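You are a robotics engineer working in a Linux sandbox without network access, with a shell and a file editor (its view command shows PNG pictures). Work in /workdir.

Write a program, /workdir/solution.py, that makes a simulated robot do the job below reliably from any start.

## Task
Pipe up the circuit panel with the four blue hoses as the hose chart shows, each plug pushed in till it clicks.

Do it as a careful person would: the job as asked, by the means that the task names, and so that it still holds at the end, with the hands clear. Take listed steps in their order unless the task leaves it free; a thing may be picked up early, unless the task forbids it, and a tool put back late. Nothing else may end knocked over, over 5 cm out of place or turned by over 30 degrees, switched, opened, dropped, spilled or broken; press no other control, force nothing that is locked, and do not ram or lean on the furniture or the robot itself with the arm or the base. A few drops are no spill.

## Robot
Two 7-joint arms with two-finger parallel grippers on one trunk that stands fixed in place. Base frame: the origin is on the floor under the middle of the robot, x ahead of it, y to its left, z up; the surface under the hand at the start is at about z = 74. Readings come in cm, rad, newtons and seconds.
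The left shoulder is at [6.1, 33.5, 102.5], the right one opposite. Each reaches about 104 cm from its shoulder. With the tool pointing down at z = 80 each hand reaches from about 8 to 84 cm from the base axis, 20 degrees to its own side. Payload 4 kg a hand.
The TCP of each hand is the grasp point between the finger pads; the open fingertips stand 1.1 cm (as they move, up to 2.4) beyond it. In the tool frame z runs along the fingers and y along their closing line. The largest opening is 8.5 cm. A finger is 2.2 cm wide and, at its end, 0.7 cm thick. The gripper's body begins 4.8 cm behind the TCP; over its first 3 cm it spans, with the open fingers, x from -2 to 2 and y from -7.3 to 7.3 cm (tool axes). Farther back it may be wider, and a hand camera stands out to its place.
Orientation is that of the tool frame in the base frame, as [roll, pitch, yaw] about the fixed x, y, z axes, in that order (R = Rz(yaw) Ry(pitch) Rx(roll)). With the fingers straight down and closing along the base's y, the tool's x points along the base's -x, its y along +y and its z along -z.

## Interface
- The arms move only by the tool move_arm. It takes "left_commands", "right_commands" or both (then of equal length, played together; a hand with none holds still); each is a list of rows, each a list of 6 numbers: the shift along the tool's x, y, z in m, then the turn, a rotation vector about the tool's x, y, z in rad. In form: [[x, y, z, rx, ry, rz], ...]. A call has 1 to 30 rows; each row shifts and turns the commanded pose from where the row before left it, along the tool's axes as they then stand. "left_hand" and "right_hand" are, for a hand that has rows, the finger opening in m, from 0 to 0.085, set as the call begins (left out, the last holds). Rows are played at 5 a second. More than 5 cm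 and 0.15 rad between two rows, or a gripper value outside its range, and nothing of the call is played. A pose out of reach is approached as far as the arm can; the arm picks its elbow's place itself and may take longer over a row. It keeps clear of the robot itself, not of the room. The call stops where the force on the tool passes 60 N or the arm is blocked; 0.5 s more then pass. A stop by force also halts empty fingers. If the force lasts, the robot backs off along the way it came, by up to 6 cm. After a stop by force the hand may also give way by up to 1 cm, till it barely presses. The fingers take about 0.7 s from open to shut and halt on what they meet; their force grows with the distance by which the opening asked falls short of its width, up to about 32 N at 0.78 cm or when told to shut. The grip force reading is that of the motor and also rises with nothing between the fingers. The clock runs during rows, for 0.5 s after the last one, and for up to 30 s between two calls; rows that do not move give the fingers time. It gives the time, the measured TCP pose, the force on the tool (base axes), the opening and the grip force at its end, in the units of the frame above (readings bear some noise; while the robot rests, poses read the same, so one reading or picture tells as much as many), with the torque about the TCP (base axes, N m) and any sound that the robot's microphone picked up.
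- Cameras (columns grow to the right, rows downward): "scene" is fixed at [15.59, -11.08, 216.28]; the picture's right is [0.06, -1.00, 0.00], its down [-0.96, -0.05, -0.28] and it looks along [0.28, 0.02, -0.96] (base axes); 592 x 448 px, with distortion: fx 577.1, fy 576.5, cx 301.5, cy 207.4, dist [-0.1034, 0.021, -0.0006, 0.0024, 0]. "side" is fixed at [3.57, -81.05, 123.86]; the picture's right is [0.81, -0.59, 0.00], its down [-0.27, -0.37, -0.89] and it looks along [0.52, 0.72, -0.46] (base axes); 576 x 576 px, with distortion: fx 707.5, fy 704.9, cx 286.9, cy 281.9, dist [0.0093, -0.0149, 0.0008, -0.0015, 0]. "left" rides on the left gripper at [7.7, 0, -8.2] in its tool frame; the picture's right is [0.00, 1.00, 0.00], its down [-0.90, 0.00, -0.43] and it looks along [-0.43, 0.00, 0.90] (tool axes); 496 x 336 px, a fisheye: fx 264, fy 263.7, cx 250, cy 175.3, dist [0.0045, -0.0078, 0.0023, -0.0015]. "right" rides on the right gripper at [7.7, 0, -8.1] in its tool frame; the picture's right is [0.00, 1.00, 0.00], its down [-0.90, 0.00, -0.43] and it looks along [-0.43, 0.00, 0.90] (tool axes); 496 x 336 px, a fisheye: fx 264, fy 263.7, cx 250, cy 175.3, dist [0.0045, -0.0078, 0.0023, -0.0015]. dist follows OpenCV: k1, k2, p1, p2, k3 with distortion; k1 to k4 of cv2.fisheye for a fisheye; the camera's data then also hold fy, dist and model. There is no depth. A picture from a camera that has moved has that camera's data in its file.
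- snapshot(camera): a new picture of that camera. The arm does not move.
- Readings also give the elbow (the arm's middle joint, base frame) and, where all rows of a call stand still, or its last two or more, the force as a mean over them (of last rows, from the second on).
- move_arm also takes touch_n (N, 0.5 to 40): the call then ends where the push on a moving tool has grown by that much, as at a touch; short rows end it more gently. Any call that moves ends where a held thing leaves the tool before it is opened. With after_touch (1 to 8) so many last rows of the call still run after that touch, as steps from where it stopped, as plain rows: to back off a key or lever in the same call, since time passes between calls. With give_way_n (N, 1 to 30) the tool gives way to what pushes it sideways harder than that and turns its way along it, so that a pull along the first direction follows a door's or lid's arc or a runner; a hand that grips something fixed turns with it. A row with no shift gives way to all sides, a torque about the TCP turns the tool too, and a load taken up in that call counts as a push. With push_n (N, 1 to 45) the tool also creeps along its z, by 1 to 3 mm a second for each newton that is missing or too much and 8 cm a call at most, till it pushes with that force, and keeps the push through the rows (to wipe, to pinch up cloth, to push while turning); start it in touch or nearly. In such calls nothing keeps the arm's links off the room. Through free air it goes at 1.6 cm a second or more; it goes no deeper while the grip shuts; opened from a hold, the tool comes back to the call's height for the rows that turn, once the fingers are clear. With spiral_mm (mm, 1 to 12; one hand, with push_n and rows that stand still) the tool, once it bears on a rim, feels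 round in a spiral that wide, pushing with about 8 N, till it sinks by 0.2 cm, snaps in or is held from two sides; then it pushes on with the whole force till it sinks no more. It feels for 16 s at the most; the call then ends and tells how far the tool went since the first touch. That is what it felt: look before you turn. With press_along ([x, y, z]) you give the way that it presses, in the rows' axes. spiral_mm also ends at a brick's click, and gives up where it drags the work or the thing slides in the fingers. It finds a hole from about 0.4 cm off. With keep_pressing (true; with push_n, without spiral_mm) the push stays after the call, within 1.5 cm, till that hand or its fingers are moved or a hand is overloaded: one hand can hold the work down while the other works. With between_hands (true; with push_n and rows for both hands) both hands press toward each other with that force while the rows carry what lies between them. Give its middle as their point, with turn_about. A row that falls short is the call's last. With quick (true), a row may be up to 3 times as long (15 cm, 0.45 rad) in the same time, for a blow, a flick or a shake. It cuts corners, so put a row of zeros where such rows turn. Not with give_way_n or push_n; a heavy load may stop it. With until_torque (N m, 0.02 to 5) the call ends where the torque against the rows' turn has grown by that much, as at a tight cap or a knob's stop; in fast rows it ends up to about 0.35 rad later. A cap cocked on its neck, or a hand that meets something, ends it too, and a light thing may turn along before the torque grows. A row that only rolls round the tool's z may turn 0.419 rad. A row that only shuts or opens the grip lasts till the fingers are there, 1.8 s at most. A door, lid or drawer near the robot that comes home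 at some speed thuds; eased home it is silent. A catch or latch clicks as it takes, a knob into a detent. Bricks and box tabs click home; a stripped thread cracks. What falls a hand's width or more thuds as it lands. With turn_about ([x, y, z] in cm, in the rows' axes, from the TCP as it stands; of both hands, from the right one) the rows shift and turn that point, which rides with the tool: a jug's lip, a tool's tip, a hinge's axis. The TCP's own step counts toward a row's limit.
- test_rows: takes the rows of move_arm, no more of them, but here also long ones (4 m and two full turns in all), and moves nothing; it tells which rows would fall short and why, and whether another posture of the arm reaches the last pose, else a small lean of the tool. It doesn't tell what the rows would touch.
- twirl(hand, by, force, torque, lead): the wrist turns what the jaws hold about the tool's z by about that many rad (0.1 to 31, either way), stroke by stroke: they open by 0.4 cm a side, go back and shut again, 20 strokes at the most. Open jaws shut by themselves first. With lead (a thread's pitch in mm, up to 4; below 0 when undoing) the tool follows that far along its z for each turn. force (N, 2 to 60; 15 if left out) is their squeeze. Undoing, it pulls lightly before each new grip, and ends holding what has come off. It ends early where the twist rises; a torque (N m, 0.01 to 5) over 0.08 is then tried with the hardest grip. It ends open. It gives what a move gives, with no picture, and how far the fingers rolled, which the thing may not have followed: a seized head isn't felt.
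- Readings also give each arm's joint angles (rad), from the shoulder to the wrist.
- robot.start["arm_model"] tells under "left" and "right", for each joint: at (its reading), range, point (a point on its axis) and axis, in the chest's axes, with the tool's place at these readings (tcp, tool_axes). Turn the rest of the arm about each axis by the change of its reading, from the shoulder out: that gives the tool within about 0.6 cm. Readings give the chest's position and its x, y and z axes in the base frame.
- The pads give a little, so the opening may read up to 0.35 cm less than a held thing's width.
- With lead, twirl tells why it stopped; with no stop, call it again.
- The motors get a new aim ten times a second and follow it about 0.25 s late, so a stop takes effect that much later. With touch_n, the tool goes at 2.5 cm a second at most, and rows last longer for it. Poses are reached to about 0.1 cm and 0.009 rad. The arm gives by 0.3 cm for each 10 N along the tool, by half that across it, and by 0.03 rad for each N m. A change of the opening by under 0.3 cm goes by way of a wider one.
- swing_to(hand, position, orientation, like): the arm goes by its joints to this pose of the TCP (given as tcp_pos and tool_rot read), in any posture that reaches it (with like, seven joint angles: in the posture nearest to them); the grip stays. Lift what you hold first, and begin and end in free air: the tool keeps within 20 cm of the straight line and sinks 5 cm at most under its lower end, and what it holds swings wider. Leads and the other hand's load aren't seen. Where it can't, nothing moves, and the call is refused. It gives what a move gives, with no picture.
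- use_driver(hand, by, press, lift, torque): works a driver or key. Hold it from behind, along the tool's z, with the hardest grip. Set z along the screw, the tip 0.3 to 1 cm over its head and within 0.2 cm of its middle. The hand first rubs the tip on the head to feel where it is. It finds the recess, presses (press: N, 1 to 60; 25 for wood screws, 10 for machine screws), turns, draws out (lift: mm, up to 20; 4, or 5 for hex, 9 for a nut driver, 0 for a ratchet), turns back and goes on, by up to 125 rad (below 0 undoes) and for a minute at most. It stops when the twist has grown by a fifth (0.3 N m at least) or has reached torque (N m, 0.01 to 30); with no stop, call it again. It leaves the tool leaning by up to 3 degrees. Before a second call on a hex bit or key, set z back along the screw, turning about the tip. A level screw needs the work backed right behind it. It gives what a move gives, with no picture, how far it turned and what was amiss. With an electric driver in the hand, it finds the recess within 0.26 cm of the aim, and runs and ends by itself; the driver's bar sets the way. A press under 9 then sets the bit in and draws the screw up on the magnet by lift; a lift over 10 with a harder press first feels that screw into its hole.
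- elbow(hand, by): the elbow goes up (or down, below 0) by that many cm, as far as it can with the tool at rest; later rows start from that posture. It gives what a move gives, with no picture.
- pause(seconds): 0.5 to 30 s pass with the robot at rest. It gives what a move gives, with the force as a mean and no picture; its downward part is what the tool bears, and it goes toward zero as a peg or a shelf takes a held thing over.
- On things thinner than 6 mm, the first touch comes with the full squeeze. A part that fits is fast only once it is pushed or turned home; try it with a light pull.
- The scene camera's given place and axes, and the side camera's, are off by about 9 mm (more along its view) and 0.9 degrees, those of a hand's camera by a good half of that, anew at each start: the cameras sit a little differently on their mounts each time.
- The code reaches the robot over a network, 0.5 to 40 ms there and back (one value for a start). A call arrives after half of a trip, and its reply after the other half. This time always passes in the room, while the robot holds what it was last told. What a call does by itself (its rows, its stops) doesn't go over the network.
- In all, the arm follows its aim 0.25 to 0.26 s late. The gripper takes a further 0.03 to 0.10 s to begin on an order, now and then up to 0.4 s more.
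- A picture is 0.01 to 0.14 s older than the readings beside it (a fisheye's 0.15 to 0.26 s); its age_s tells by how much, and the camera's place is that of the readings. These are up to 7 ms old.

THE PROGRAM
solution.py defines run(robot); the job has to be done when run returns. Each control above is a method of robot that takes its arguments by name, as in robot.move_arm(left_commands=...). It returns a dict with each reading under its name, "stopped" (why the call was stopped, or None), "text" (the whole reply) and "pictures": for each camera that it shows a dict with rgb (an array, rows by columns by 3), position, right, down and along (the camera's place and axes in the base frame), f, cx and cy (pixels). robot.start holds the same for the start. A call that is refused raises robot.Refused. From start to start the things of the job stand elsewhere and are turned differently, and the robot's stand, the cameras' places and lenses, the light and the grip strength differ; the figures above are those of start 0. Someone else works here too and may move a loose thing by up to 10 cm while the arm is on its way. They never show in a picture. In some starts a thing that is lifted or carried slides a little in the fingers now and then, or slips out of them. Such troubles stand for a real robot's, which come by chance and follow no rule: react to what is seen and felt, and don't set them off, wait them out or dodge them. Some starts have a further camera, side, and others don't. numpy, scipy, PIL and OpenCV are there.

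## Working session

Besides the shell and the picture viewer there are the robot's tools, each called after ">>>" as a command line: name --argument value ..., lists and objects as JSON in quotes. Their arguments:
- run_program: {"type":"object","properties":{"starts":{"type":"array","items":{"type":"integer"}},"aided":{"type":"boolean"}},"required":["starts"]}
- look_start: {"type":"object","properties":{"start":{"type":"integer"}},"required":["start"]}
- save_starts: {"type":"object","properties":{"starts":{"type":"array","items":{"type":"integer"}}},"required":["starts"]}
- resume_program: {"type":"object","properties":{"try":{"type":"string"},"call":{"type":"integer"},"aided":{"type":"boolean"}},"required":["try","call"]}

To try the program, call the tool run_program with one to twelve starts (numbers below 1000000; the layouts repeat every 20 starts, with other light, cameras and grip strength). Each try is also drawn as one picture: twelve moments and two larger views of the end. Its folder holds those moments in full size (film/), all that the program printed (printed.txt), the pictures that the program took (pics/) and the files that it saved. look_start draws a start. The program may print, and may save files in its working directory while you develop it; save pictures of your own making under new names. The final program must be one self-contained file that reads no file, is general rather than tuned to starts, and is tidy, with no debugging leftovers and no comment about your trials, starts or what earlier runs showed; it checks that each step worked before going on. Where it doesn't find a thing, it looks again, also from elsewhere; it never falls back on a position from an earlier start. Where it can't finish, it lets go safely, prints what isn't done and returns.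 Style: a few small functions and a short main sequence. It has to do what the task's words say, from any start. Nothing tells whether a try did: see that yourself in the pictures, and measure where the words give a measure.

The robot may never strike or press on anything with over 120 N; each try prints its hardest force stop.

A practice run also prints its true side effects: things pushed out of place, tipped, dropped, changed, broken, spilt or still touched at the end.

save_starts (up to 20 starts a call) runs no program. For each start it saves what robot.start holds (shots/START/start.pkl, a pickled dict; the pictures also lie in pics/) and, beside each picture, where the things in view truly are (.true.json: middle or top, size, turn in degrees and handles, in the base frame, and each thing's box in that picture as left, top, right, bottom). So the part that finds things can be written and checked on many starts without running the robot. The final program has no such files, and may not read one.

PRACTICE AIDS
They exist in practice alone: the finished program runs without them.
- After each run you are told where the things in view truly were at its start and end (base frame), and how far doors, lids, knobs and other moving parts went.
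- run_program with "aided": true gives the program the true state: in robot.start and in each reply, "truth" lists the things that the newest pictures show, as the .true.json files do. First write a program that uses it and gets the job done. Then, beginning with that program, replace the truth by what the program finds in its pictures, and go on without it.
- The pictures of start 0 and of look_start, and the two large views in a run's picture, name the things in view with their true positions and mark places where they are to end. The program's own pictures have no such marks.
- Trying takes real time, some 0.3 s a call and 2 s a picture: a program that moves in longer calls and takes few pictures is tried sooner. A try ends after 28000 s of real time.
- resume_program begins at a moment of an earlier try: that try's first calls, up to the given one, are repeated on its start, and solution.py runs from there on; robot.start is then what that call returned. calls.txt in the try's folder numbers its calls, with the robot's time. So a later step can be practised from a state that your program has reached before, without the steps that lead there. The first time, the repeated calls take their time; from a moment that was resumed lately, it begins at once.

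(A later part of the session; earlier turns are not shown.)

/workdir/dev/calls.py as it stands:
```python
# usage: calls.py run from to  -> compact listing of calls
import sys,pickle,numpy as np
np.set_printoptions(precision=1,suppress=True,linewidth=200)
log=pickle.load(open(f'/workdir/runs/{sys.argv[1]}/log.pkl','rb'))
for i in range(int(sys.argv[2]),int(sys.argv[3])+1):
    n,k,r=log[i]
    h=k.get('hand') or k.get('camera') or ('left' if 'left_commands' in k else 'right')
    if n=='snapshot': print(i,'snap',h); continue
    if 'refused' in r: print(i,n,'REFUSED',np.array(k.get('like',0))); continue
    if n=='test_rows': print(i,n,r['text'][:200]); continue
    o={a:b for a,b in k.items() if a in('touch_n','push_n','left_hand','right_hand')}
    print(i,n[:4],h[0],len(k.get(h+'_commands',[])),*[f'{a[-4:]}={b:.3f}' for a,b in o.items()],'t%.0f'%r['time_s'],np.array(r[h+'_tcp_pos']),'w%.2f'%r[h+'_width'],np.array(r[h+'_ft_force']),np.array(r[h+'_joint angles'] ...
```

```bash
cd /workdir && cat src/f_act.py src/g_main.py
```

```text
# ---------------------------------------------------------------- looking

def swing_to_any(hand, poses):
    """Swings to the handiest of these poses; False if none is in reach."""
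    now = hand.read("joint angles")
    postures = np.concatenate([hand.chain.postures(p, R, now) for p, R in poses])
    costs = hand.chain.swing_cost(now, postures) + 0.3 * np.abs(postures - now).max(1) + 0.15 * np.abs(postures[:, 2])
    return any(hand.swing(postures[k]) for k in np.argsort(costs)[:3] if costs[k] < np.inf)


def park(hand):
    place = np.array([22, 58 * hand.side, 112])
    return swing_to_any(hand, [(place, tool_axes(55 * hand.side + yaw, 0)) for yaw in (0, 90, 180, 270)])


def look_from(hand, panel, eye, target, yaws=(0, 180)):
    """A picture of a target from as near to a place as the arm gets (both in panel axes, y toward the hand's side)."""
    eye, target = on_panel(panel, np.array([eye, target]) * [1, hand.side, 1])
    for share in (0, 0.15, 0.3, 0.5, 0.8):
        place = eye + share * (np.array([42, 25 * hand.side, 110]) - eye)
        aim = Rotation.align_vectors(target - place, -UP)[0].as_matrix()
        axes = [aim @ tool_axes(yaw * hand.side, 13) for yaw in yaws]
        if swing_to_any(hand, [(place - R @ CAMERA_IN_TOOL, R) for R in axes]):
            return hand.look()
    raise Trouble(f"the {hand.name} arm finds no place to look from")


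# plug: None if only the hose is seen; port: where the hose's other plug is seated, or None; hose: a number for both its ends
LooseEnd = collections.namedtuple("LooseEnd", "plug course port hose")


class Job:
    """What is known of the panel, the chart, the hoses and the work done."""

    def __init__(self, robot):
        self.robot, self.hands = robot, [Hand(robot, name) for name in SIDE]
        self.panel, self.chart, self.pairs = None, None, []
        self.seated, self.tried = set(), []
        self.views, self.ends, self.loops = [], [], []
        self.focus = None  # where the next loose plug is expected
        self.steps_left = 50

    def free_ports(self):
        return set(sum(self.pairs, ())) - self.seated

    def partner(self, port):
        return next(b for pair in self.pairs for a, b in (pair, pair[::-1]) if a == port)

    def near_hand(self):
        return self.hands[int(0.7 * self.focus[1] + 0.3 * self.panel[1] < 0)]

    def make_room_for(self, hand):
        for other in self.hands:
            if other is not hand and other.pose()[0][1] * other.side < 56:
                park(other)

    def scene(self):
        return View(self.robot.snapshot(camera="scene")["pictures"]["scene"])

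    def find_panel(self):
        self.panel = panel_roughly([View(self.robot.start["pictures"][name]) for name in ("scene", *SIDE)])
        for hand in self.hands:
            if self.panel is None:
                park(hand)
                self.panel = panel_roughly([self.scene(), hand.look()])
        check(self.panel is not None, "the panel is not to be seen")

    def measure_panel(self, hand):
        """Looks at the ports from all round; that gives their places and how the hand's camera sits."""
        self.make_room_for(hand)
        for height in (27, 22, 32):
            hand.mount[:] = 0
            views = [look_from(hand, self.panel, (x, y, height), (5, 0.4 * y, 5), [yaw])
                     for x, y, yaw in ((4, 26, 0), (3, 0, 0), (5, -12, 60), (-8, 3, 120), (10, 10, 180))]
            guess = self.panel if self.views else panel_roughly(views)
            mounts = [other.mount for other in self.hands if other is hand or other.mount.any()]
            panel, bores = fit_panel(self.panel if guess is None else guess, self.views + views, mounts)
            trace("panel", panel, bores, hand.mount)  #D
            if bores.min() >= 0.6 * len(PORTS) * len(views):
                self.panel, self.views = panel, self.views + views
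                return
        raise Trouble("the ports are not seen well enough")

    def chart_views(self, hand):
        for eye in ((-2, 5, 32), (4, -8, 30), (4, 18, 30)):
            yield look_from(hand, self.panel, eye, (32, 0, 14))
        park(hand)
        yield self.scene()

    def read_chart(self, hand):
        for view in self.chart_views(hand):
            self.chart = find_chart(view, self.panel)
            self.pairs = [] if self.chart is None else charted_pairs(view, self.chart)
            trace("chart", self.chart, self.pairs)  #D
            if self.pairs:
                return
        raise Trouble("the chart cannot be read")

    def survey(self):
        """Looks toward the focus from three places and makes out the empty ports, the loose ends and the finished loops."""
        hand = self.near_hand()
        self.make_room_for(hand)
        hand.rest(width=8.5)
        along = np.array([0, 0.7 * (self.focus[1] - self.panel[1]) * hand.side, 0])
        self.views = [look_from(hand, self.panel, along + eye, along + (2, 0, 0)) for eye in ((0, -14, 40), (-12, 6, 40), (9, 12, 36))]
        self.seated -= {port for port in self.seated if self.looks_empty(port)}
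        evidence = [(view, hose_evidence(view, self.panel)) for view in self.views]
        self.loops = [join_halves(*(follow_hose(evidence, self.panel, seat(self.panel, port)) for port in pair))[1]
                      for pair in self.pairs if self.seated >= set(pair)]
        self.ends = list(self.loose_ends(evidence))
        trace("survey", hand.name, len(self.seated), *[f"{'?' * (end.plug is None)}{np.round((end.course[0, :2] if end.plug is None else end.plug[[0, 1, 3, 4]]) - [*self.panel[:2], 0, 0][:2 + 2 * (end.plug is not None)]).astype(int).tolist()}{end.port or end.hose}" for end in self.ends], keep=dict(ends=[tuple(e) for e in self.ends], loops=self.loops, panel=self.panel, chart=self.chart, pairs=self.pairs, focus=self.focus, seated=set(self.seated), tried=list(self.tried), mounts={h.name: h.mount.copy() for h in self.hands}))  #D

    def looks_empty(self, port):
        bores = sum(sight_bore(view, on_panel(self.panel, PORTS[port]), 0.2) is not None for view in self.views)
        return bores > 1 or bores == 1 and plug_likeness(self.views, seat(self.panel, port)[None])[0] < 0.3

    def loose_ends(self, evidence):
        plugs = [plug for plug in find_plugs(self.views, self.panel)
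                 if all(np.linalg.norm((plug - seat(self.panel, port))[:3] * [1, 1, 0.5]) > 1.6 for port in self.seated)]
        ports = [None] * len(plugs) + [port for port in sorted(self.seated) if self.partner(port) not in self.seated]
        anchors = [seat(self.panel, port) for port in ports if port]
        partners = pair_off(evidence, self.panel, plugs, anchors, self.focus[:2])
        for i, (plug, port) in enumerate(zip(plugs + anchors, ports)):
            j, course = partners.get(i) or (i, whole_course(evidence, self.panel, plug))
            if port is None:
                yield LooseEnd(plug, course, ports[j], min(i, j))
            elif i == j:
                yield LooseEnd(None, course[::-1], port, i)

    def obstacles(self, end=None, plugs=()):
        """What is in the way, with these plugs besides; of a loose end's own hose only the far half counts."""
        plugs = [*plugs, *(seat(self.panel, port) for port in self.seated),
                 *(other.plug for other in self.ends if other is not end and other.plug is not None)]
        courses = {other.hose: other.course for other in self.ends} | ({end.hose: end.course[HALF_STEPS:]} if end else {})
        return Obstacles(self.panel, self.chart, plugs, [*courses.values(), *self.loops], self.tried)

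    def anchor(self, end):
        """The place that a loose end's hose leads to."""
        return seat(self.panel, end.port) if end.port else end.course[HALF_STEPS]


# ---------------------------------------------------------------- handling a plug

def holds_plug(hand):
    return 1.0 < hand.read("width") < 1.45


def begin(job, moves):
    """Swings to the start of the best move that its arm accepts as a whole, and returns this move."""
    for move in moves:
        job.make_room_for(move.hand)
        job.tried.append(move.goal if move.plug is None else move.plug)
        if move.hand.swing(move.posture) and move.hand.can_go(poses_of(move)[0]):
            return move
        trace("not accepted", move.hand.name, move.posture)  #D
    raise Trouble("no arm gets there")


def take(job, move, end):
    """Checks the plug of a loose end from close by and grips it, gently at first; or grips its hose."""
    hand, place, by_plug = move.hand, move.plug, move.plug is end.plug
    check(hand.go(approach_path(move.grip, place)[1], step=4.5, width=OPENING, rest=1), "the way to the plug is barred")
    if by_plug:
        view = hand.look()
        place, _ = fit_plug([view, *job.views], job.panel, place, 0.15)
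        trace("check", place - move.plug, plug_likeness([view], place[None])[0], keep=dict(plug=place))  #D
        check(plug_likeness([view], place[None])[0] > 0.5, "the plug is no longer where it was")
    pose = move.grip.pose(place)
    if hand.go(backed(pose, 0, 1.8), step=2.5, rest=1, touch_n=10):
        hand.go(pose, step=0.45, touch_n=8)
    trace("down", hand.pose()[0] - pose[0], hand.read("ft_force"))  #D
    check(hand.pose()[0][2] < pose[0][2] + 0.35, "something lies under the fingers")
    for width in (1.2, 0.5 if by_plug else 0.1):
        hand.rest(width=width)
        trace("width", hand.read("width"), hand.read("grip_force"))  #D
        check(hand.read("width") < 1.45, "the fingers meet more than the plug")
    check(holds_plug(hand) if by_plug else 0.17 < hand.read("width") < 0.7, "the fingers missed")
    hand.load = move.grip, job.anchor(end)
    job.ends = [other for other in job.ends if other.hose != end.hose]


def carry(hand, path):
    check(hand.go(*path, rest=1) and holds_plug(hand), "the plug was lost or caught on the way")


def true_grip(hand, grip):
    """How the plug really sits in the fingers, from the rims of its collar and its body; as taken if the hose hides them."""
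    view, (p, R) = hand.look(), hand.pose()
    trials = grid(np.arange(-1, 1, 0.025), np.radians(np.arange(-20, 35))).reshape(-1, 2, 1, 1)
    across = np.array([0.0, 1.0, 0.0])
    normal = np.cross(grip.tip_way, across)
    middle, tilt = grip.middle + trials[:, 0] * normal, trials[:, 1]
    way, out = np.cos(tilt) * grip.tip_way + np.sin(tilt) * normal, np.cos(tilt) * normal - np.sin(tilt) * grip.tip_way
    angles = np.radians([-40, -30, -15, 15, 30, 40])[:, None]
    arc = np.cos(angles) * out + np.sin(angles) * across
    red, blue = chroma(view.rgb, 25)
    collar, black = np.clip((blue - red) / 0.6, 0, 1), View(view.picture).maps[..., 0]

    def mean(image, along, radius, gap=0.0):
        return view.sample(image, p + (middle + along * way + radius * arc + gap * out) @ R.T).mean(1)

    score = (mean(collar, -1.45, 0.52, -0.1) - mean(collar, -1.45, 0.52, 0.1)
             + mean(black, 1.3, 0.53, -0.1) - mean(black, 1.3, 0.53, 0.1) + mean(black, 0, 0.6)) / 3
    score -= trials[:, :, 0, 0] ** 2 @ [0.15, 0.4]
    offset, tilt = np.average(trials[:, :, 0, 0], 0, np.maximum(score - score.max() + 0.04, 0))
    trace("held", offset, np.degrees(tilt), score.max(), hand.read("width"))  #D
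    return Grip(grip.slant - np.degrees(tilt), grip.middle + offset * normal) if score.max() > 0.53 else grip


def wipe_port(hand, pose):
    """Strokes outward with the plug's tip just over a port, to push aside a hose that lies on it."""
    p, R = backed(pose, 0, 1.2)
    hand.go((p, R), step=0.5, touch_n=3)
    for yaw in (0, 180, 90, 270):
        hand.go((p + np.r_[1.8 * heading(yaw), 0], R), (p, R), step=0.5, touch_n=4)


def seating_pose(hand, obstacles, grip, goal):
    """The pose that seats a held plug, turned about the port as far as need be for the hand to fit."""
    for yaw in (0, 15, -15, 30, -30, 45, -45):
        turned = goal + [0, 0, 0, yaw, 0]
        pose = grip.pose(turned)
        if obstacles.fits(grip, turned) and hand.can_go([backed(pose, 0, 3), pose]):
            trace("turned", yaw) if yaw else None  #D
            return pose
    raise Trouble("the plug has turned too far in the fingers")


def plug_in(job, move, port):
    """Sets the held plug straight over its port, feels for the bore, pushes until it clicks, and lets go."""
    hand, grip = move.hand, move.grip
    job.tried.append(move.goal)
    for attempt in range(3):
        carry(hand, [backed(grip.pose(move.goal), 0, 3.7)])
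        grip = true_grip(hand, move.grip)
        pose = seating_pose(hand, job.obstacles(), grip, move.goal)
        check(hand.go(backed(pose, 0, 3), backed(pose, 0, 1.6), step=0.7, rest=1, touch_n=10), "the way to the port is barred")
        if attempt:
            wipe_port(hand, pose)
        hand.heard.clear()
        began = hand.reply["time_s"]  #D
        hand.rest(2, push_n=20, spiral_mm=6, press_along=grip.tip_way.tolist())
        trace("pushed", hand.pose()[0] - pose[0], hand.heard, round(hand.reply["time_s"] - began, 1))  #D
        if any("snap" in sound for sound in hand.heard):
            job.seated.add(port)
            return withdraw(hand)
        hand.go(backed(hand.pose(), 0, 2), step=0.7)
    raise Trouble("the plug does not click")


def withdraw(hand):
    """Leaves a seated plug gently. If its hose has caught on the camera, that is rolled down toward the hose's other end."""
    pose, anchor = hand.pose(), hand.load[1]
    way = np.copysign(1, pose[1][:2, 1] @ (anchor[:2] - pose[0][:2]))
    path = leaving_path(pose, 6)
    hand.rest(width=OPENING)
    hand.load = None
    hand.go(backed(pose, 4, 1), step=2)
    for roll in (110, 60, -170, -110):
        if hand.go(*path, step=0.3, touch_n=3):
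            return
        p, R = hand.pose()
        trace("SNAG", roll, p - pose[0], hand.read("ft_force"))  #D
        if hand.can_go([rolled := (p, R @ turn("z", way * roll))]):
            hand.go(rolled, touch_n=7)
        path = [(path[-1][0], hand.pose()[1])]
    hand.go(*path, step=1)


def let_go(hand, width=OPENING):
    hand.rest(width=width)
    hand.load = None
    hand.go(*leaving_path(hand.pose(), 0), step=2.5)


def lower_and_let_go(hand):
    hand.go(backed(hand.pose(), 0, TABLE_Z + 3 - hand.pose()[0][2]), step=0.5, touch_n=4)
    let_go(hand)


def put_down(move):
    """Follows a move's path and sets the load down at its goal; if it is held up, it is set down where it is."""
    hand, pose = move.hand, move.grip.pose(move.goal)
    if hand.go(*move.path, backed(pose, 0, 1.5), touch_n=7):
        hand.go(pose, step=0.45, touch_n=5)
        let_go(hand, width=4.2)
    else:
        lower_and_let_go(hand)


# ---------------------------------------------------------------- choosing the next move

EASY = 3.0  # the most that may speak against taking a plug as it lies


def easy_grips(obstacles, plug):
    """The slanted grips, with their costs, that take a plug without trouble."""
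    costs = [] if plug is None else [(grip, obstacles.cost(grip, plug) + abs(plug[4]) / 15) for grip in SLANTED]
    return [(grip, cost) for grip, cost in costs if cost < EASY]


def plan_lifting(hand, obstacles, plug, course, count=5):
    """Moves that take a plug and lift its whole hose off the table."""
    centre = obstacles.panel[:2]
    middle = np.clip(course.mean(0)[:2], centre - (4, 42), centre + (12, 42))
    outward = 0.15 * abs(middle[1] - centre[1])
    moves = [Move(cost + outward + 0.05 * abs(shift), hand, grip, plug, lifting_path(grip, plug, middle + (shift, 0)))
             for grip, cost in easy_grips(obstacles, plug) for shift in (0, 6, -6)]
    return best_moves(obstacles, moves, count)


def plan_second_plug(job, obstacles, plug, first, count=5):
    """Moves that plug in the second end of a hose seated in the first port; the loop is to lie off the free ports and the hand."""
    anchor, second = seat(job.panel, first), job.partner(first)
    span = (anchor - seat(job.panel, second))[:2]
    across = heading(bearing(span) + 90)
    away = across * np.sign(sum(across @ (anchor - seat(job.panel, port))[:2] for port in job.free_ports() - {first, second}))
    moves = [Move(take_cost + cost, hand, grip, plug, carry_path(grip, plug, goal, anchor), goal)
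             for grip, take_cost in easy_grips(obstacles, plug)
             for goal, cost in seats_and_costs(obstacles, grip, second, away + span / 10) for hand in job.hands]
    return best_moves(obstacles, moves, count)


def judge_spots(spots, plan):
    """The spots, each with the cost of the move that `plan` finds from there added, the best first."""
    judged = [(cost + min([move.cost for move in plan(spot)] + [10]), spot) for cost, spot in spots]
    return sorted(judged, key=lambda spot: spot[0])


def plan_laying(job, hand, grip, pair):
    """Moves that lay a hanging hose from a free spot to one port of a pair, each with that port and that spot."""
    obstacles, options = job.obstacles(), []
    for port in pair:
        anchor = seat(job.panel, port)
        later = job.obstacles(plugs=[anchor])
        spots = [(cost, spot) for cost, spot in free_spots(later, anchor, (22, 25, 28, 31), 4) if (spot[1] - job.panel[1]) * hand.side > 0]
        for cost, spot in judge_spots(spots[:6], lambda spot: plan_second_plug(job, later, spot, port, 1))[:2]:
            moves = [Move(cost + more + abs(twist) / 60, hand, grip, None, laying_path(grip, spot, goal, twist), goal)
                     for goal, more in seats_and_costs(obstacles, grip, port, heading(spot[3])) for twist in (0, 60, -60, 120, -120)]
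            options += [(move, port, spot) for move in best_moves(obstacles, moves, 3)]
            trace("laying", port, spot - [*job.panel[:3], 0, 0], cost, [(round(float(m.cost), 1), int(m.goal[3])) for m, _, s in options if s is spot])  #D
    return sorted(options, key=lambda option: option[0].cost)[:8]


def plan_lay_out(job, end):
    """Moves that pick an awkward end up by its plug or its hose and lay it where it is easy to take."""
    obstacles, anchor = job.obstacles(end), job.anchor(end)
    if end.port:
        spots = judge_spots(free_spots(obstacles, anchor, (22, 26, 29), 2)[:12],
                            lambda spot: plan_second_plug(job, obstacles, spot, end.port, 1))
    else:
        spots = judge_spots(free_spots(obstacles, anchor, (12, 18, 24), 2)[:24:3],
                            lambda spot: plan_lifting(job.near_hand(), obstacles, spot, end.course, 1))
    moves, with_plug = [], job.obstacles(end, [] if end.plug is None else [end.plug])
    for (handle, distance), grip in itertools.product(handles(job.panel, end.plug, end.course), UPRIGHT):
        take_cost = with_plug.cost(grip, handle) + 0.2 * distance + 1 if distance else obstacles.cost(grip, handle)
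        for cost, spot in spots if take_cost < np.inf else []:
            outward = np.r_[spot[:2] - anchor[:2], 0, 0, 0]
            spare = HOSE_LENGTH - distance - 6 - np.linalg.norm(outward) if end.port else 0
            over, goal = (spot - max(back, -spare) * unit(outward) for back in (0, min(distance, 5)))
            path = carry_path(grip, handle, over, anchor) + [backed(grip.pose(over), 0, 4 + min(distance, 8))]
            moves += [Move(take_cost + cost + obstacles.cost(grip, goal), hand, grip, handle, path, goal) for hand in job.hands]
    return best_moves(obstacles, moves)


def plan_putting_back(job, hand):
    """Moves that lay the plug that a hand holds on a free spot, or else stand it there on its tip."""
    (grip, anchor), obstacles = hand.load, job.obstacles()
    start = grip.place(*hand.pose())
    moves = [Move(cost + more, hand, grip, None, carry_path(grip, start, goal, anchor), goal)
             for cost, spot in free_spots(obstacles, anchor, (16, 22, 28), 2)
             for goal, more in ((spot, 0), (np.r_[spot[:3] + 1.2 * UP, start[3], -45], 3))]
    return best_moves(obstacles, moves, swing=False)


# ---------------------------------------------------------------- the steps of the job

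def end_of(move, ends):
    """The loose end that a move takes."""
    return min(ends, key=lambda end: -1 if end.plug is move.plug else
               np.linalg.norm(end.course[:HALF_STEPS] - move.plug[:3], axis=1).min())


def plug_first_end(job, pair, ends, lifts):
    """Lifts a free hose, lays its lower end ready on the table and plugs the upper one in."""
    lift = begin(job, lifts)
    hand = lift.hand
    trace("lift", lift.cost, lift.plug - [*job.panel[:3], 0, 0], lift.grip.slant)  #D
    take(job, lift, end_of(lift, ends))
    carry(hand, lift.path)
    options = plan_laying(job, hand, lift.grip, pair)
    lay = begin(job, [move for move, _, _ in options])
    _, port, job.focus = next(option for option in options if option[0] is lay)
    trace("lay", port, job.focus - [*job.panel[:3], 0, 0], lay.cost, lay.goal[3], "top", round(lay.grip.place(*lay.path[0])[3] % 360), lay.posture)  #D
    hand.load = lay.grip, job.focus
    hand.pause(5)  # till the hose hangs still
    carry(hand, lay.path[1:])
    plug_in(job, lay, port)


def plug_second_end(job, end, moves):
    move = begin(job, moves)
    trace("second", move.hand.name, move.cost, move.goal[3], move.grip.slant, move.posture)  #D
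    take(job, move, end)
    carry(move.hand, move.path)
    plug_in(job, move, job.partner(end.port))


def lay_out(job, ends):
    move = begin(job, best_of(plan_lay_out(job, end) for end in ends))
    end = end_of(move, ends)
    trace("lay out", move.hand.name, move.cost, move.plug - [*job.panel[:3], 0, 0], move.goal - [*job.panel[:3], 0, 0], move.plug is end.plug)  #D
    take(job, move, end)
    job.focus = move.goal
    job.tried.append(move.goal)
    put_down(move)


def free_hand(job, hand):
    """Lays down what the hand still holds, and brings it up from the table."""
    if hand.load and holds_plug(hand):
        move = next((move for move in plan_putting_back(job, hand) if hand.can_go(poses_of(move)[0])), None)
        trace("put back", None if move is None else move.goal - [*job.panel[:3], 0, 0])  #D
        if move:
            put_down(move)
        else:
            lower_and_let_go(hand)
    elif hand.pose()[0][2] < CARRY_Z + 5:
        let_go(hand)
    elif not hand.load:
        return
    hand.load, job.focus = None, hand.pose()[0]


def advance(job, pair, attempt):
    """Does the next step toward joining a pair of ports, or turns the focus to where a hose may be."""
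    if job.seated & set(pair):
        ends = [end for end in job.ends if end.port in pair]
    else:
        ends = [end for end in job.ends if end.port is None and abs(end.plug[1] - job.focus[1]) < 32]
    if not ends:
        job.focus = on_panel(job.panel, (0, 31 * (attempt % 3 - 1), 0))
    elif ends[0].plug is None and np.linalg.norm(ends[0].course[0, :2] - job.focus[:2]) > 10:
        job.focus = ends[0].course[0]
    elif ends[0].port and (moves := plan_second_plug(job, job.obstacles(ends[0]), ends[0].plug, ends[0].port)):
        plug_second_end(job, ends[0], moves)
    elif not ends[0].port and (moves := best_of(plan_lifting(job.near_hand(), job.obstacles(end), end.plug, end.course) for end in ends)):
        plug_first_end(job, pair, ends, moves)
    else:
        lay_out(job, ends)


def connect(job, pair, side):
    """Joins a pair of ports with a hose from one side of the panel, looking afresh before each step."""
    job.focus = on_panel(job.panel, (0, 31 * side, 0))
    for attempt in range(15):
        if job.seated >= set(pair) or not job.steps_left:
            return
        job.steps_left -= 1
        try:
            job.survey()
            advance(job, pair, attempt)
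        except (Trouble, job.robot.Refused) as trouble:
            trace("TROUBLE", trouble)  #D
            for hand in job.hands:
                free_hand(job, hand)


def connect_all(job):
    """Joins the pairs of each side, the inner one first, and goes over them again if a last look shows an empty port."""
    outer_right, inner_right, inner_left, outer_left = sorted(job.pairs, key=lambda pair: sum(PORTS[port][1] for port in pair))
    for _ in range(2):
        for pair, side in ((inner_right, -1), (outer_right, -1), (inner_left, 1), (outer_left, 1)):
            connect(job, pair, side)
        job.focus = job.panel
        job.survey()
        if not job.free_ports():
            return


def report(job):
    for pair in job.pairs:
        empty = [port for port in pair if port not in job.seated]
        print(" to ".join(pair), f"is NOT done: no plug in {' and '.join(empty)}." if empty else "is done.")
    if not job.pairs:
        print("No hose is plugged in.")


def run(robot):
    job = Job(robot)
    try:
        job.find_panel()
        for hand in job.hands:
            job.measure_panel(hand)
        job.read_chart(job.hands[1])
        connect_all(job)
    except Trouble as trouble:
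        print(f"Stopped: {trouble}.")
    for hand in job.hands:
        park(hand)
    report(job)
```

```bash
cd /workdir && cat src/a_base.py src/e_plan.py
```

```text
"""Pipes up the circuit panel as its hose chart shows.

The hand cameras measure the panel, read the chart and trace the hoses. For each pair of ports a hand lifts a hose
clear of the others, lays its lower end on a free spot and pushes the upper plug in until it clicks; then the other
plug follows. The table is looked over afresh before each step. Lengths are in cm, angles in degrees, joints in rad.
"""
import collections
import functools
import heapq
import itertools

import cv2
import numpy as np
from scipy.optimize import least_squares
from scipy.spatial.transform import Rotation

UP = np.array([0.0, 0.0, 1.0])
TABLE_Z = 74.0
SIDE = {"left": 1, "right": -1}
CAMERA_IN_TOOL = np.array([7.7, 0.0, -8.2])
MAST = (-5.0, 0.0)


class Trouble(Exception):
    """A step did not work out; the hand has to be freed and the step tried anew."""


def check(good, trouble):
    if not good:
        raise Trouble(trouble)


# ---------------------------------------------------------------- geometry

def unit(v):
    return v / (np.linalg.norm(v, axis=-1, keepdims=True) + 1e-12)


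def turn(axis, degrees):
    return Rotation.from_euler(axis, degrees, degrees=True).as_matrix()


def tool_axes(yaw, lean):
    """Fingers down, then leaned toward the camera's side and turned about the vertical."""
    return turn("z", yaw) @ np.diag([-1.0, 1.0, -1.0]) @ turn("y", lean)


def heading(degrees):
    return np.array([np.cos(np.radians(degrees)), np.sin(np.radians(degrees))])


def bearing(v):
    return np.degrees(np.arctan2(v[1], v[0]))


def wrapped(degrees):
    return (degrees + 180) % 360 - 180


def grid(*axes):
    return np.stack(np.meshgrid(*axes, indexing="ij"), -1)


def chroma(rgb, floor=8):
    """Redness and blueness against green, which hardly depend on the brightness."""
    log = np.log(rgb.astype(np.float32) + floor)
    return log[..., 0] - log[..., 1], log[..., 2] - log[..., 1]


class View:
    """One picture with its camera; `mount` is the correction of the camera's given place."""

    def __init__(self, picture, mount=None):
        self.picture = picture
        self.rgb = picture["rgb"]
        self.clear = np.ones(self.rgb.shape[:2], np.float32)
        self.mount = np.zeros(6) if mount is None else mount
        u, _, vt = np.linalg.svd(np.array([picture[k] for k in ("right", "down", "along")], float).T)
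        self.given = np.array(picture["position"], float), u @ vt

    def place(self, mount=None):
        mount = self.mount if mount is None else mount
        p, R = self.given
        return p + R @ mount[:3], R @ Rotation.from_rotvec(mount[3:]).as_matrix()

    def project(self, points, mount=None):
        p, R = self.place(mount)
        x, y, z = np.moveaxis((points - p) @ R, -1, 0)
        k = self.picture["dist"]
        if self.picture["model"] == "fisheye":
            r = np.hypot(x, y) + 1e-9
            angle = np.minimum(np.arctan2(r, z), 1.6)
            scale = angle * np.polyval([k[3], k[2], k[1], k[0], 1], angle ** 2) / r
            u, v = x * scale, y * scale
        else:
            x, y = (np.clip(c / np.maximum(z, 1e-3), -1.2, 1.2) for c in (x, y))
            r2 = x * x + y * y
            scale = np.polyval([k[4], k[1], k[0], 1], r2)
            u = x * scale + 2 * k[2] * x * y + k[3] * (r2 + 2 * x * x)
            v = y * scale + 2 * k[3] * x * y + k[2] * (r2 + 2 * y * y)
        return np.stack([self.picture["f"] * u + self.picture["cx"], self.picture["fy"] * v + self.picture["cy"]], -1)

    def paint(self, image, points, value):
        """Fills the outline of the convex body with these points in a map of this picture."""
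        cv2.fillConvexPoly(image, cv2.convexHull(np.rint(self.project(points)).astype(np.int32)), value)

    def maps(self):
        """For each pixel: how black it is, how much it looks like a hose, and whether the view is clear."""
        value = self.rgb.max(2).astype(np.float32)
        around = cv2.morphologyEx(cv2.GaussianBlur(value, (0, 0), 1.5), cv2.MORPH_CLOSE, np.ones((41, 41)))
        black = np.clip((0.76 - value / np.maximum(around, 0.7 * np.median(value))) / 0.46, 0, 1)
        red, blue = chroma(cv2.GaussianBlur(self.rgb, (0, 0), 0.7), 25)
        hose = cv2.morphologyEx(blue - red, cv2.MORPH_TOPHAT, np.ones((13, 13))) * np.clip((blue - red) / 0.2, 0, 1)
        hose = np.clip(hose / max(0.3, np.percentile(hose, 99.7)), 0, 1)
        return (np.dstack([black * (1 - hose), hose, np.ones_like(hose)]) * self.clear[..., None]).astype(np.float32)

    def sample(self, image, points, outside=0.0):
        """The values of a map of this picture at points of the room."""
        uv = self.project(points).astype(np.float32).reshape(-1, 2)
        rows = np.resize(uv, (len(uv) // 1000 + 1, min(len(uv), 1000), 2))
        values = cv2.remap(image, rows[..., 0], rows[..., 1], cv2.INTER_LINEAR, borderValue=(outside,) * 4)
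        return values.reshape(-1, *image.shape[2:])[:len(uv)].reshape(*points.shape[:-1], *image.shape[2:])


# ---------------------------------------------------------------- arms

class Chain:
    """The kinematics of one arm, for many sets of joint angles at once."""

    def __init__(self, start, name):
        model = start["arm_model"][name]
        origin, axes = np.array(start["chest position"]), np.array(start["chest axes"])
        self.at, self.range = np.array(model["at"]), np.array(model["range"])
        self.point, self.axis = np.array(model["point"]) @ axes + origin, unit(np.array(model["axis"]) @ axes)
        self.tcp, self.tool = np.array(model["tcp"]) @ axes + origin, (np.array(model["tool_axes"]) @ axes).T
        self.posts = np.array([MAST, self.point[1, :2] * [1, -0.9]])

    def forward(self, q):
        """TCP, tool axes, and a point and the direction of each joint's axis."""
        R, t = np.tile(np.eye(3), (len(q), 1, 1)), np.zeros((len(q), 3))
        points, axes = [], []
        for point, axis, angle in zip(self.point, self.axis, (q - self.at).T):
            points.append(R @ point + t)
            axes.append(R @ axis)
            R = R @ Rotation.from_rotvec(angle[:, None] * axis).as_matrix()
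            t = points[-1] - R @ point
        return R @ self.tcp + t, R @ self.tool, np.stack(points, 1), np.stack(axes, 1)

    def step(self, q, p, R, damping=1e-3):
        """The least joint motion toward a pose, and how far off the pose was."""
        tcp, tool, points, axes = self.forward(q)
        twist = Rotation.from_matrix(R @ tool.transpose(0, 2, 1)).as_rotvec()
        error = np.concatenate([(p - tcp) / 30, twist], 1)
        J = np.concatenate([np.cross(axes, tcp[:, None] - points) / 30, axes], 2)
        dq = (J @ np.linalg.solve(J.transpose(0, 2, 1) @ J + damping * np.eye(6), error[..., None]))[..., 0]
        return q + dq / np.maximum(1, np.abs(dq).max(1, keepdims=True) / 0.5), np.linalg.norm(error, axis=1)

    def margin(self, q):
        """How far the joints are from their stops, and the elbow from being stretched."""
        return np.minimum(np.minimum(q - self.range[:, 0], self.range[:, 1] - q).min(-1), q[..., 3] - 0.25)

    def strain(self, q):
        """What speaks against postures: joints near their stops, a low or twisted elbow, links by the mast or the other arm."""
        joints, margin = self.forward(q)[2], self.margin(q)
        links = np.concatenate([np.linspace(joints[:, 1], joints[:, 3], 4), np.linspace(joints[:, 3], joints[:, 5], 4)])
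        room = np.linalg.norm(links[:, :, None, :2] - self.posts, axis=-1).min((0, 2))
        strain = (5 * np.maximum(0.3 - margin, 0) + 0.08 * np.maximum(110 - joints[:, 3, 2], 0)
                  + 0.1 * np.maximum(21 - room, 0) + np.maximum(np.abs(q[:, 2]) - 1.7, 0) * np.maximum(3 - 4 * q[:, 1], 0))
        return np.where((margin > 0.08) & (joints[:, 3, 2] > 97) & (room > 14), strain, np.inf)

    def swing_cost(self, start, postures):
        """The worst strain on the way to each of these postures, and a little for the length of the way."""
        strains = self.strain(np.linspace(start, postures, 5)[2:].reshape(-1, 7)).reshape(3, -1)
        return strains.max(0) + 0.08 * np.abs(postures - start).max(1)

    def postures(self, p, R, near):
        """Elbow-up postures that reach a pose, with the elbow in many places."""
        q = np.array([near] + [[0.5 * s, 0.7, s, 1.4, -0.5 * s, 1.4, roll]
                               for s in np.linspace(-1.8, 1.8, 13) for roll in (-2.2, 0, 2.2)])
        for _ in range(25):
            q, error = self.step(q, p, R)
        q = (q + np.pi) % (2 * np.pi) - np.pi
        found = []
        for posture in q[(error < 2e-3) & (self.margin(q) > 0.1) & (q[:, 1] > 0) & (q[:, 5] > 0.15)]:
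            if all(np.abs(posture - other).max() > 0.2 for other in found):
                found.append(posture)
        return np.array(found).reshape(-1, 7)


def finger_boxes(width):
    """Boxes (low corner, high corner) in tool axes that hold the two fingers at an opening."""
    h = width / 2
    dz = np.sqrt(5.75 ** 2 - (h - 0.55) ** 2) - 5.72
    one = np.array([[(-1.1, h, dz - 1.35), (1.1, h + 0.8, dz + 2.38)], [(-1.35, h + 0.5, dz - 1.4), (1.35, h + 1.5, dz + 0.7)],
                    [(-1.95, h, dz - 3.4), (1.95, h + 3.2, dz - 1.3)], [(-1.95, 0, -5), (1.95, min(h + 4.6, 7.3), dz - 3.4)]])
    return np.concatenate([one, np.sort(one * [1, -1, 1], 1)])


def box_points(box, spacing):
    """Points on the faces of a box."""
    points = grid(*[np.linspace(low, high, int((high - low) / spacing) + 2) for low, high in zip(*box)]).reshape(-1, 3)
    return points[((points == box[0]) | (points == box[1])).any(1)]


def between(poses, step, angle):
    """Positions and axes at even steps (cm, rad) from the first pose through the others."""
    pieces = [tuple(part[None] for part in poses[0])]
    for (p0, R0), (p1, R1) in zip(poses, poses[1:]):
        twist = Rotation.from_matrix(R0.T @ R1).as_rotvec()
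        count = int(max(np.linalg.norm(p1 - p0) / step, np.linalg.norm(twist) / angle)) + 1
        shares = np.arange(1, count + 1)[:, None] / count
        pieces.append((p0 + shares * (p1 - p0), R0 @ Rotation.from_rotvec(shares * twist).as_matrix()))
    return tuple(np.concatenate(part) for part in zip(*pieces))


def rows_through(poses, step, angle):
    """Rows for move_arm that lead from the first pose through the others."""
    p, R = between(poses, step, angle)
    shifts = (np.diff(p, axis=0)[:, None] @ R[:-1])[:, 0] / 100
    return np.c_[shifts, Rotation.from_matrix(R[:-1].transpose(0, 2, 1) @ R[1:]).as_rotvec()].tolist()


class Hand:
    """One arm with its gripper and camera."""

    def __init__(self, robot, name):
        self.robot, self.name, self.side = robot, name, SIDE[name]
        self.chain = Chain(robot.start, name)
        self.mount = np.zeros(6)
        self.reply = robot.start
        self.heard = []
        self.load = None  # while it holds a hose: the grip, and where the hose's other end is

    def read(self, what):
        return np.array(self.reply[f"{self.name}_{what}"], float)

    def pose(self):
        return self.read("tcp_pos"), Rotation.from_euler("xyz", self.read("tool_rot")).as_matrix()

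    def note(self, reply):
        """Keeps a reply; returns whether the motion ran to its end."""
        self.reply = reply
        self.heard += [line for line in reply["text"].splitlines() if line.startswith("heard")]
        return not reply["stopped"] and "out of reach" not in reply["text"]

    def play(self, rows, width=None, **options):
        if width is not None:
            options[f"{self.name}_hand"] = width / 100
        return all(self.note(self.robot.move_arm(**{f"{self.name}_commands": rows[i:i + 30]}, **options))
                   for i in range(0, len(rows), 30))

    def go(self, *poses, step=3, rest=0, **options):
        return self.play(rows_through([self.pose(), *poses], step, 0.14) + [[0] * 6] * rest, **options)

    def rest(self, rows=1, **options):
        self.play([[0] * 6] * rows, **options)

    def pause(self, seconds):
        self.note(self.robot.pause(seconds=seconds))

    def can_go(self, poses):
        rows = rows_through([self.pose(), *poses], 100, 3)
        try:
            return "every row is in reach" in self.robot.test_rows(**{f"{self.name}_commands": rows})["text"]
        except self.robot.Refused:
            return False

    def swing(self, posture, in_stages=True):
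        """Goes to a posture by the joints, high over the table also in two stages; returns whether it got there."""
        p, R = (x[0] for x in self.chain.forward(posture[None])[:2])
        try:
            return self.note(self.robot.swing_to(hand=self.name, position=p.tolist(), like=posture.tolist(),
                                                 orientation=Rotation.from_matrix(R).as_euler("xyz").tolist()))
        except self.robot.Refused:
            halfway = (self.read("joint angles") + posture) / 2
            high = self.chain.forward(halfway[None])[0][0, 2] > TABLE_Z + 43
            return in_stages and high and self.swing(halfway, False) and self.swing(posture, False)

    def look(self):
        view = View(self.robot.snapshot(camera=self.name)["pictures"][self.name], self.mount)
        p, R = self.pose()
        for box in finger_boxes(float(self.read("width"))):
            view.paint(view.clear, p + box_points(box, 1.0) @ R.T, 0)
        return view


# ---------------------------------------------------------------- planning
# A plug is taken with the fingers slanted over its hose, so that it stands upright when they slant the other way.

BODY_BOXES = np.array([[(-2, -7, -9), (2, 7, -5)], [(-3.8, -4.3, -14), (3.8, 4.3, -7.5)], [(-4.7, -4.7, -36), (4.7, 4.7, -14)],
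                       [(0, -5, -19), (9, 5, -14.5)], [(6.5, -1.6, -11.6), (10.3, 1.6, -7.6)], [(-6, -1.6, -12), (-3.8, 1.6, -9)]])
OPENING, CELL = 2.4, 0.25
CARRY_Z, HANGING_Z, TOUCHDOWN_Z = TABLE_Z + 19, TABLE_Z + 52, TABLE_Z + 40
FINGERTIPS = np.concatenate([box_points(box, 0.4) for width in (1.3, OPENING) for box in finger_boxes(width)[[0, 4]]])
HAND_FINE, HAND_COARSE = (np.concatenate([box_points(box, spacing) for box in (*finger_boxes(OPENING)[[1, 2, 3, 5, 6, 7]], *BODY_BOXES)])
                          for spacing in (1.0, 3.0))


class Obstacles:
    """Height maps of what the hand must not touch, of a berth around that, and of the hoses; also the places already tried."""

    def __init__(self, panel, chart, plugs, courses, tried):
        self.panel, self.tried = panel, tried
        cells = grid(np.arange(0, 120, CELL), np.arange(-90, 90, CELL), [0])[:, :, 0]
        back, left, _ = np.moveaxis((cells - [*chart[:2], 0]) @ turn("z", chart[2]), -1, 0)
        stand = (np.abs(left) < 22) * (back < 21) * np.clip((back + 1) / np.tan(CHART_LEAN), 0, 28)
        hard = np.maximum(ground(panel, cells), panel[2] + np.maximum(stand, 17 * (cells[..., 0] < 16))).astype(np.float32)
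        self.hoses = np.zeros_like(hard)
        for plug in plugs:
            self.raise_to(hard, plug[:3] + np.linspace(-PLUG_TAIL, 1.3, 12)[:, None] * tip_way(plug), PLUG_RADIUS)
        for course in courses:
            self.raise_to(self.hoses, np.linspace(course[:-1], course[1:], 4).reshape(-1, 3), 0.3)
        self.hard, self.berth = cv2.dilate(hard, np.ones((3, 3))), cv2.dilate(hard, np.ones((13, 13))) + 1

    @staticmethod
    def raise_to(heights, points, radius):
        for x, y, z in points[np.argsort(points[:, 2])]:
            spot = np.zeros((9, 9), np.float32)
            cv2.circle(spot, (4, 4), round(radius / CELL - 0.2), z + radius, -1)
            window = heights[max(round(x / CELL) - 4, 0):, max(round((y + 90) / CELL) - 4, 0):][:9, :9]
            np.maximum(window, spot[:len(window), :window.shape[1]], out=window)

    @staticmethod
    def depth(heights, points):
        """How far each point lies under a height map."""
        i, j = (np.clip(np.rint((points[..., k] + 90 * k) / CELL).astype(int), 0, heights.shape[k] - 1) for k in (0, 1))
        return heights[i, j] - points[..., 2]

    @staticmethod
    def hand_points(grip, plug):
        """Points of the fingertips and of the rest of a hand that holds a plug; the tips may come up to a port under it."""
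        p, R = grip.pose(plug)
        tips = p + FINGERTIPS @ R.T
        return tips[(np.abs(tips - plug[:3])[:, :2].max(1) > 1.2) | (plug[4] != -90)], p + HAND_FINE @ R.T

    def fits(self, grip, plug):
        return max(self.depth(self.hard, points).max() for points in self.hand_points(grip, plug)) < 0.2

    def cost(self, grip, plug):
        """What speaks against the hand holding a plug at this place."""
        tips, body = self.hand_points(grip, plug)
        if self.depth(self.hard, tips).max() > 0 or self.depth(self.hard, body).max() > -0.2:
            return np.inf
        tries = sum(np.linalg.norm((plug - place)[:2]) < 1.2 and abs(wrapped(plug[3] - place[3])) < 25 for place in self.tried)
        return (0.6 * np.clip(self.depth(self.berth, body).max(), 0, 2) + 0.4 * np.clip(self.depth(self.hoses, body).max() + 0.5, 0, 4)
                + (3 if plug[4] == -90 else 8) * np.clip(4 * self.depth(self.hoses, tips).max(), 0, 1) + grip.dislike + 1.5 * tries)

    def clear(self, p, R):
        """Whether the hand keeps a good way off in all of these poses."""
        points = p[..., None, :] + np.concatenate([HAND_COARSE, FINGERTIPS[::40]]) @ np.swapaxes(R, -1, -2)
        return self.depth(self.berth, points).max() < 0


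class Grip:
    """How a plug sits in the fingers: their slant against it, its middle in tool axes, and whether the camera faces its hose."""

    def __init__(self, slant, middle, flipped=True, dislike=0.0):
        self.slant, self.middle, self.dislike = slant, np.array(middle), dislike
        self.flip = turn("z", 180 * flipped)
        self.tip_way = -self.axes(180, 0)[0]

    def axes(self, yaw, pitch):
        return tool_axes(yaw - 180, self.slant + pitch) @ self.flip

    def pose(self, plug):
        """The tool's pose with the plug at this place; standing upright, its yaw points to the hand."""
        R = self.axes(*plug[3:])
        return plug[:3] - R @ self.middle, R

    def place(self, p, R):
        """The plug's place with the tool in this pose."""
        return np.r_[p + R @ self.middle, bearing(R @ self.flip[:, 1]) + 90, np.degrees(np.arcsin(0.999 * R[2] @ self.tip_way))]


SLANTED = [Grip(38, (0.22, 0, 2.35)), Grip(30, (0.08, 0, 2.31), dislike=0.4), Grip(22, (-0.02, 0, 2.22), dislike=1.0)]
UPRIGHT = [Grip(0, (0, 0, 1.95), flipped) for flipped in (True, False)]

# A move begins in `posture`, takes `plug` unless it is held already, and follows `path` to over `goal`, if there is one.
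Move = collections.namedtuple("Move", "cost hand grip plug path goal posture", defaults=[None] * 6)


def backed(pose, back, up):
    p, R = pose
    return p - back * R[:, 2] + up * UP, R


def approach_path(grip, plug):
    """A pose high over a plug, one from which the camera checks it, and the one that takes it."""
    take = grip.pose(plug)
    return [(take[0] + 22 * UP, grip.axes(plug[3], min(0, 15 - grip.slant))), backed(take, 5, 5), take]


def leaving_path(pose, back):
    return [backed(pose, back, 1), backed(pose, 1.5 * back, 12), backed(pose, 1.5 * back, 18)]


def carry_path(grip, start, goal, anchor):
    """Poses that lift a plug and bring it over its goal, turning it so that its hose to an anchor does not wrap round it."""
    change, (before, after) = goal - start, (bearing(place[:2] - anchor[:2]) for place in (start, goal))
    change[3] = wrapped(goal[3] - after) + wrapped(after - before) - wrapped(start[3] - before)
    places = start + np.linspace(0, 1, 6)[:, None] * change
    places[:, 2] = np.r_[max(min(start[2] + 8, CARRY_Z), start[2]), np.linspace(max(start[2], CARRY_Z), CARRY_Z, 5)]
    return [grip.pose(place) for place in places]


def lifting_path(grip, plug, over):
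    """Poses that lift a plug until its hose hangs free over a place."""
    return [grip.pose(plug + [0, 0, 8, 0, 0]), grip.pose(np.r_[over[:2], HANGING_Z, plug[3], -60])]


def laying_path(grip, spot, goal, twist):
    """Poses that set the lower end of a hanging hose down beyond a spot and draw it to over a goal, turning by `twist`."""
    yaw = goal[3] - twist
    top = spot[:2] + 3 * heading(spot[3]) + 6 * heading(yaw)
    drawing = np.linspace(np.r_[top, TOUCHDOWN_Z, yaw, -60], np.r_[goal[:2], CARRY_Z - 3, goal[3:]], 4)
    return [grip.pose(place) for place in (np.r_[top, HANGING_Z, yaw, -60], *drawing)]


def poses_of(move):
    """All poses of a move, and those of them that lie in free air."""
    before = [] if move.plug is None else approach_path(move.grip, move.plug)
    goal = None if move.goal is None else move.grip.pose(move.goal)
    after = [] if goal is None else [goal, *leaving_path(goal, 6 * (move.goal[4] == -90))]
    return before + move.path + after, before[:2] + move.path


def path_costs(hand, poses, swing):
    """The postures in which a path can be begun, and for each how hard the arm finds it to follow."""
    now = hand.read("joint angles")
    q = postures = hand.chain.postures(*poses[0], now) if swing else now[None]
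    if not len(postures):
        return []
    costs = hand.chain.swing_cost(now, postures)
    for p, R in zip(*between(poses if swing else [hand.pose(), *poses], 6, 0.25)):
        for _ in range(2):
            q, error = hand.chain.step(q, p, R)
        costs = np.maximum(costs, np.where(error < 0.05, hand.chain.strain(q), np.inf))
    return zip(postures, costs + 0.05 * np.abs(postures - now).max(1))


def best_moves(obstacles, moves, count=5, swing=True):
    """The best few moves that an arm can make, each with the posture to begin in."""
    ticket, found = itertools.count(), []
    queue = sorted((move.cost, next(ticket), move) for move in moves)
    while queue and queue[0][0] < np.inf and len(found) < count:
        move = heapq.heappop(queue)[2]
        poses, free = poses_of(move)
        if move.posture is not None:
            found.append(move)
        elif obstacles.clear(*between(free, 4, 0.25)):
            for posture, cost in path_costs(move.hand, poses, swing):
                heapq.heappush(queue, (move.cost + cost, next(ticket), move._replace(cost=move.cost + cost, posture=posture)))
    return found


def best_of(plans):
    return sorted(itertools.chain(*plans), key=lambda move: move.cost)[:6]


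def seat(panel, port, yaw=0):
    """The place of a plug that is home in a port."""
    return np.r_[on_panel(panel, PORTS[port]) + SEATED * UP, yaw, -90]


def seats_and_costs(obstacles, grip, port, hose_way):
    """A port's seat turned every way that the hand fits; it should lean away from the side on which the hose is to lie."""
    goals = [seat(obstacles.panel, port, yaw) for yaw in range(0, 360, 15)]
    costs = [obstacles.cost(grip, goal) + 1 + heading(goal[3]) @ hose_way for goal in goals]
    return [(goal, cost) for goal, cost in zip(goals, costs) if cost < np.inf]


def free_spots(obstacles, anchor, reaches, scatter):
    """Places on the table, best first, where a plug is easy to take even if it ends up a little off; its hose leads to an anchor."""
    offsets = [np.r_[np.sqrt(k / 13) * heading(137.5 * k), 0, 6 * (k % 3 - 1), 0] * scatter for k in range(14)]
    spots = []
    for way, reach, skew in grid(np.arange(0, 360, 8), reaches, [0] if scatter > 3 else [0, -40, 40]).reshape(-1, 3):
        spot = np.r_[anchor[:2] + reach * heading(way), obstacles.panel[2] + PLUG_RADIUS, way + skew, 0]
        x, y, _ = (spot[:3] - obstacles.panel[:3]) @ turn("z", obstacles.panel[3])
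        if 2.5 * scatter - 17 < x < 15 and abs(y) < 52 - 2 * scatter and obstacles.cost(UPRIGHT[0], spot) < np.inf:
            costs = [min(5, *(obstacles.cost(grip, place) for grip in SLANTED[:2])) for place in spot + offsets]
            spots.append((np.mean(costs) + 0.05 * abs(reach - np.mean(reaches)) + 0.01 * abs(skew), spot))
    chosen = []
    for cost, spot in sorted(spots, key=lambda spot: spot[0]):
        if all(np.linalg.norm((spot - other) * [1, 1, 0, 0.1, 0]) > 4.5 for _, other in chosen):
            chosen.append((cost, spot))
    return chosen


def handles(panel, plug, course):
    """Places to pick a loose end up by, on the plug and along its hose, each with its distance from the plug."""
    if plug is not None:
        yield plug, 0
    for k in range(2, 26, 2):
        way = unit(course[k - 1] - course[k + 1])
        if abs(way[2]) < 0.7:
            height = max(course[k, 2] - 0.6, ground(panel, course[k], 1.0) + 0.55)
            yield np.r_[course[k, :2], height, bearing(way), 0], PLUG_TAIL + k * HOSE_LENGTH / 2 / HALF_STEPS
```

```bash
cd /workdir && python dev/calls.py 019_start76 60 96 | cut -c1-200; ls runs/019_start76 runs/019_start76/pics | head -40
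```

```text
60 swin r 0 t168 [ 43.7 -32.  102.1] w8.47 [-0.2  0.1 -0.5]   
61 snap right
62 swin r 0 t175 [ 55.5 -30.6  98.7] w8.47 [ 0.2 -0.1  0.4]   
63 test_rows every row is in reach
64 move r 4 hand=0.024 t176 [ 56.  -27.5  85.7] w2.34 [ 0.4 -0.1 -0.5]   
65 snap right
66 move r 5 ch_n=10.000 t180 [ 55.3 -30.8  78.8] w2.34 [ 0.4  0.4 -0.1]   
67 move r 5 ch_n=8.000 t182 [ 55.5 -30.8  76.9] w2.34 [-0.6  0.  -0.5]   
68 move r 1 hand=0.012 t182 [ 55.5 -30.8  76.9] w1.20 [ 0.1  0.2 -0.6]   
69 move r 1 hand=0.005 t184 [ 55.5 -30.8  76.9] w1.20 [ 0.4 -0.4 -0.6]   
70 move r 20 t188 [ 42.  -16.8  94.2] w1.20 [ 1.  -0.4 -0.7]   
71 move r 4 t190 [ 42.1 -16.8  85.9] w1.20 [ 0.5  0.2 -0.9]   
72 snap right
73 test_rows every row is in reach
74 move r 5 ch_n=10.000 t191 [ 42.  -16.6  84.1] w1.20 [-0.1  0.2  0.1]   
75 move r 2 sh_n=20.000 t196 [ 42.  -16.6  82.2] w1.20 [ 1.3  0.2 -0.2]  d from two sides; the commanded pose is now the measured one ['heard: snap']
76 move r 1 hand=0.024 t197 [ 42.  -16.6  82.2] w2.40 [ 0.5 -0.5  0.3]   
77 move r 3 t198 [ 42.  -19.8  85.7] w2.40 [0.  0.7 0.3]   
78 move r 30 ch_n=3.000 t201 [ 42.1 -21.5  88. ] w2.40 [ 1.5  3.1 -1.1]  ose now lies on the row's line, as far along as the tool got 
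79 test_rows every row is in reach
80 move r 14 ch_n=7.000 t204 [ 42.  -21.4  88. ] w2.38 [-0.7  6.  -0.3]   
81 move r 30 ch_n=3.000 t206 [ 41.8 -21.2  88.7] w2.41 [ 0.   3.8 -1.1]  ose now lies on the row's line, as far along as the tool got 
82 test_rows right hand would fall short: row 1 (row 1: joint 2, 7 at its end (1 is at the shoulder); short by 0.2 cm and 0.175 rad; another posture of the arm reaches the last pose)
83 move r 30 ch_n=3.000 t207 [ 41.7 -21.1  89.1] w2.41 [-0.2  4.  -1.5]  ose now lies on the row's line, as far along as the tool got 
84 test_rows every row is in reach
85 move r 22 ch_n=7.000 t212 [ 41.9 -21.5  89.1] w2.41 [-1.5  2.1 -1.7]   
86 move r 30 ch_n=3.000 t213 [ 41.9 -21.5  89.6] w2.41 [-0.4  2.6 -1.9]  ose now lies on the row's line, as far along as the tool got 
87 test_rows every row is in reach
88 move r 14 ch_n=7.000 t217 [ 41.9 -21.5  89.7] w2.41 [-0.7  0.7 -0.8]   
89 move r 17 t221 [ 42.  -24.  105.7] w2.41 [-0.3 -0.5 -0.3]   ['heard: pop']
90 move r 1 hand=0.085 t222 [ 42.  -23.9 105.7] w8.52 [ 0.   0.  -1.3]   
91 swin r 0 t226 [ 36.9 -12.7 104.7] w8.52 [ 0.  -0.8 -0.8]   
92 snap right
93 swin r 0 t236 [ 38.6 -28.2 106.9] w8.52 [ 0.3 -0.7 -0.1]   ['heard: thud']
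94 snap right
95 swin r 0 t242 [ 43.8 -32.6 102.1] w8.52 [ 0.2 -0.2  0.4]   
96 snap right
runs/019_start76:
calls.txt
film
film.png
kept.pkl
log.pkl
pics
printed.txt
solution.py
trace.txt

runs/019_start76/pics:
000_left.json
000_left.png
000_right.json
000_right.png
000_scene.json
000_scene.png
000_side.json
000_side.png
004_left.json
004_left.png
006_left.json
006_left.png
009_left.json
009_left.png
011_left.json
011_left.png
014_left.json
014_left.png
018_right.json
018_right.png
020_right.json
020_right.png
023_right.json
023_right.png
025_right.json
025_right.png
028_right.json
028_right.png
```

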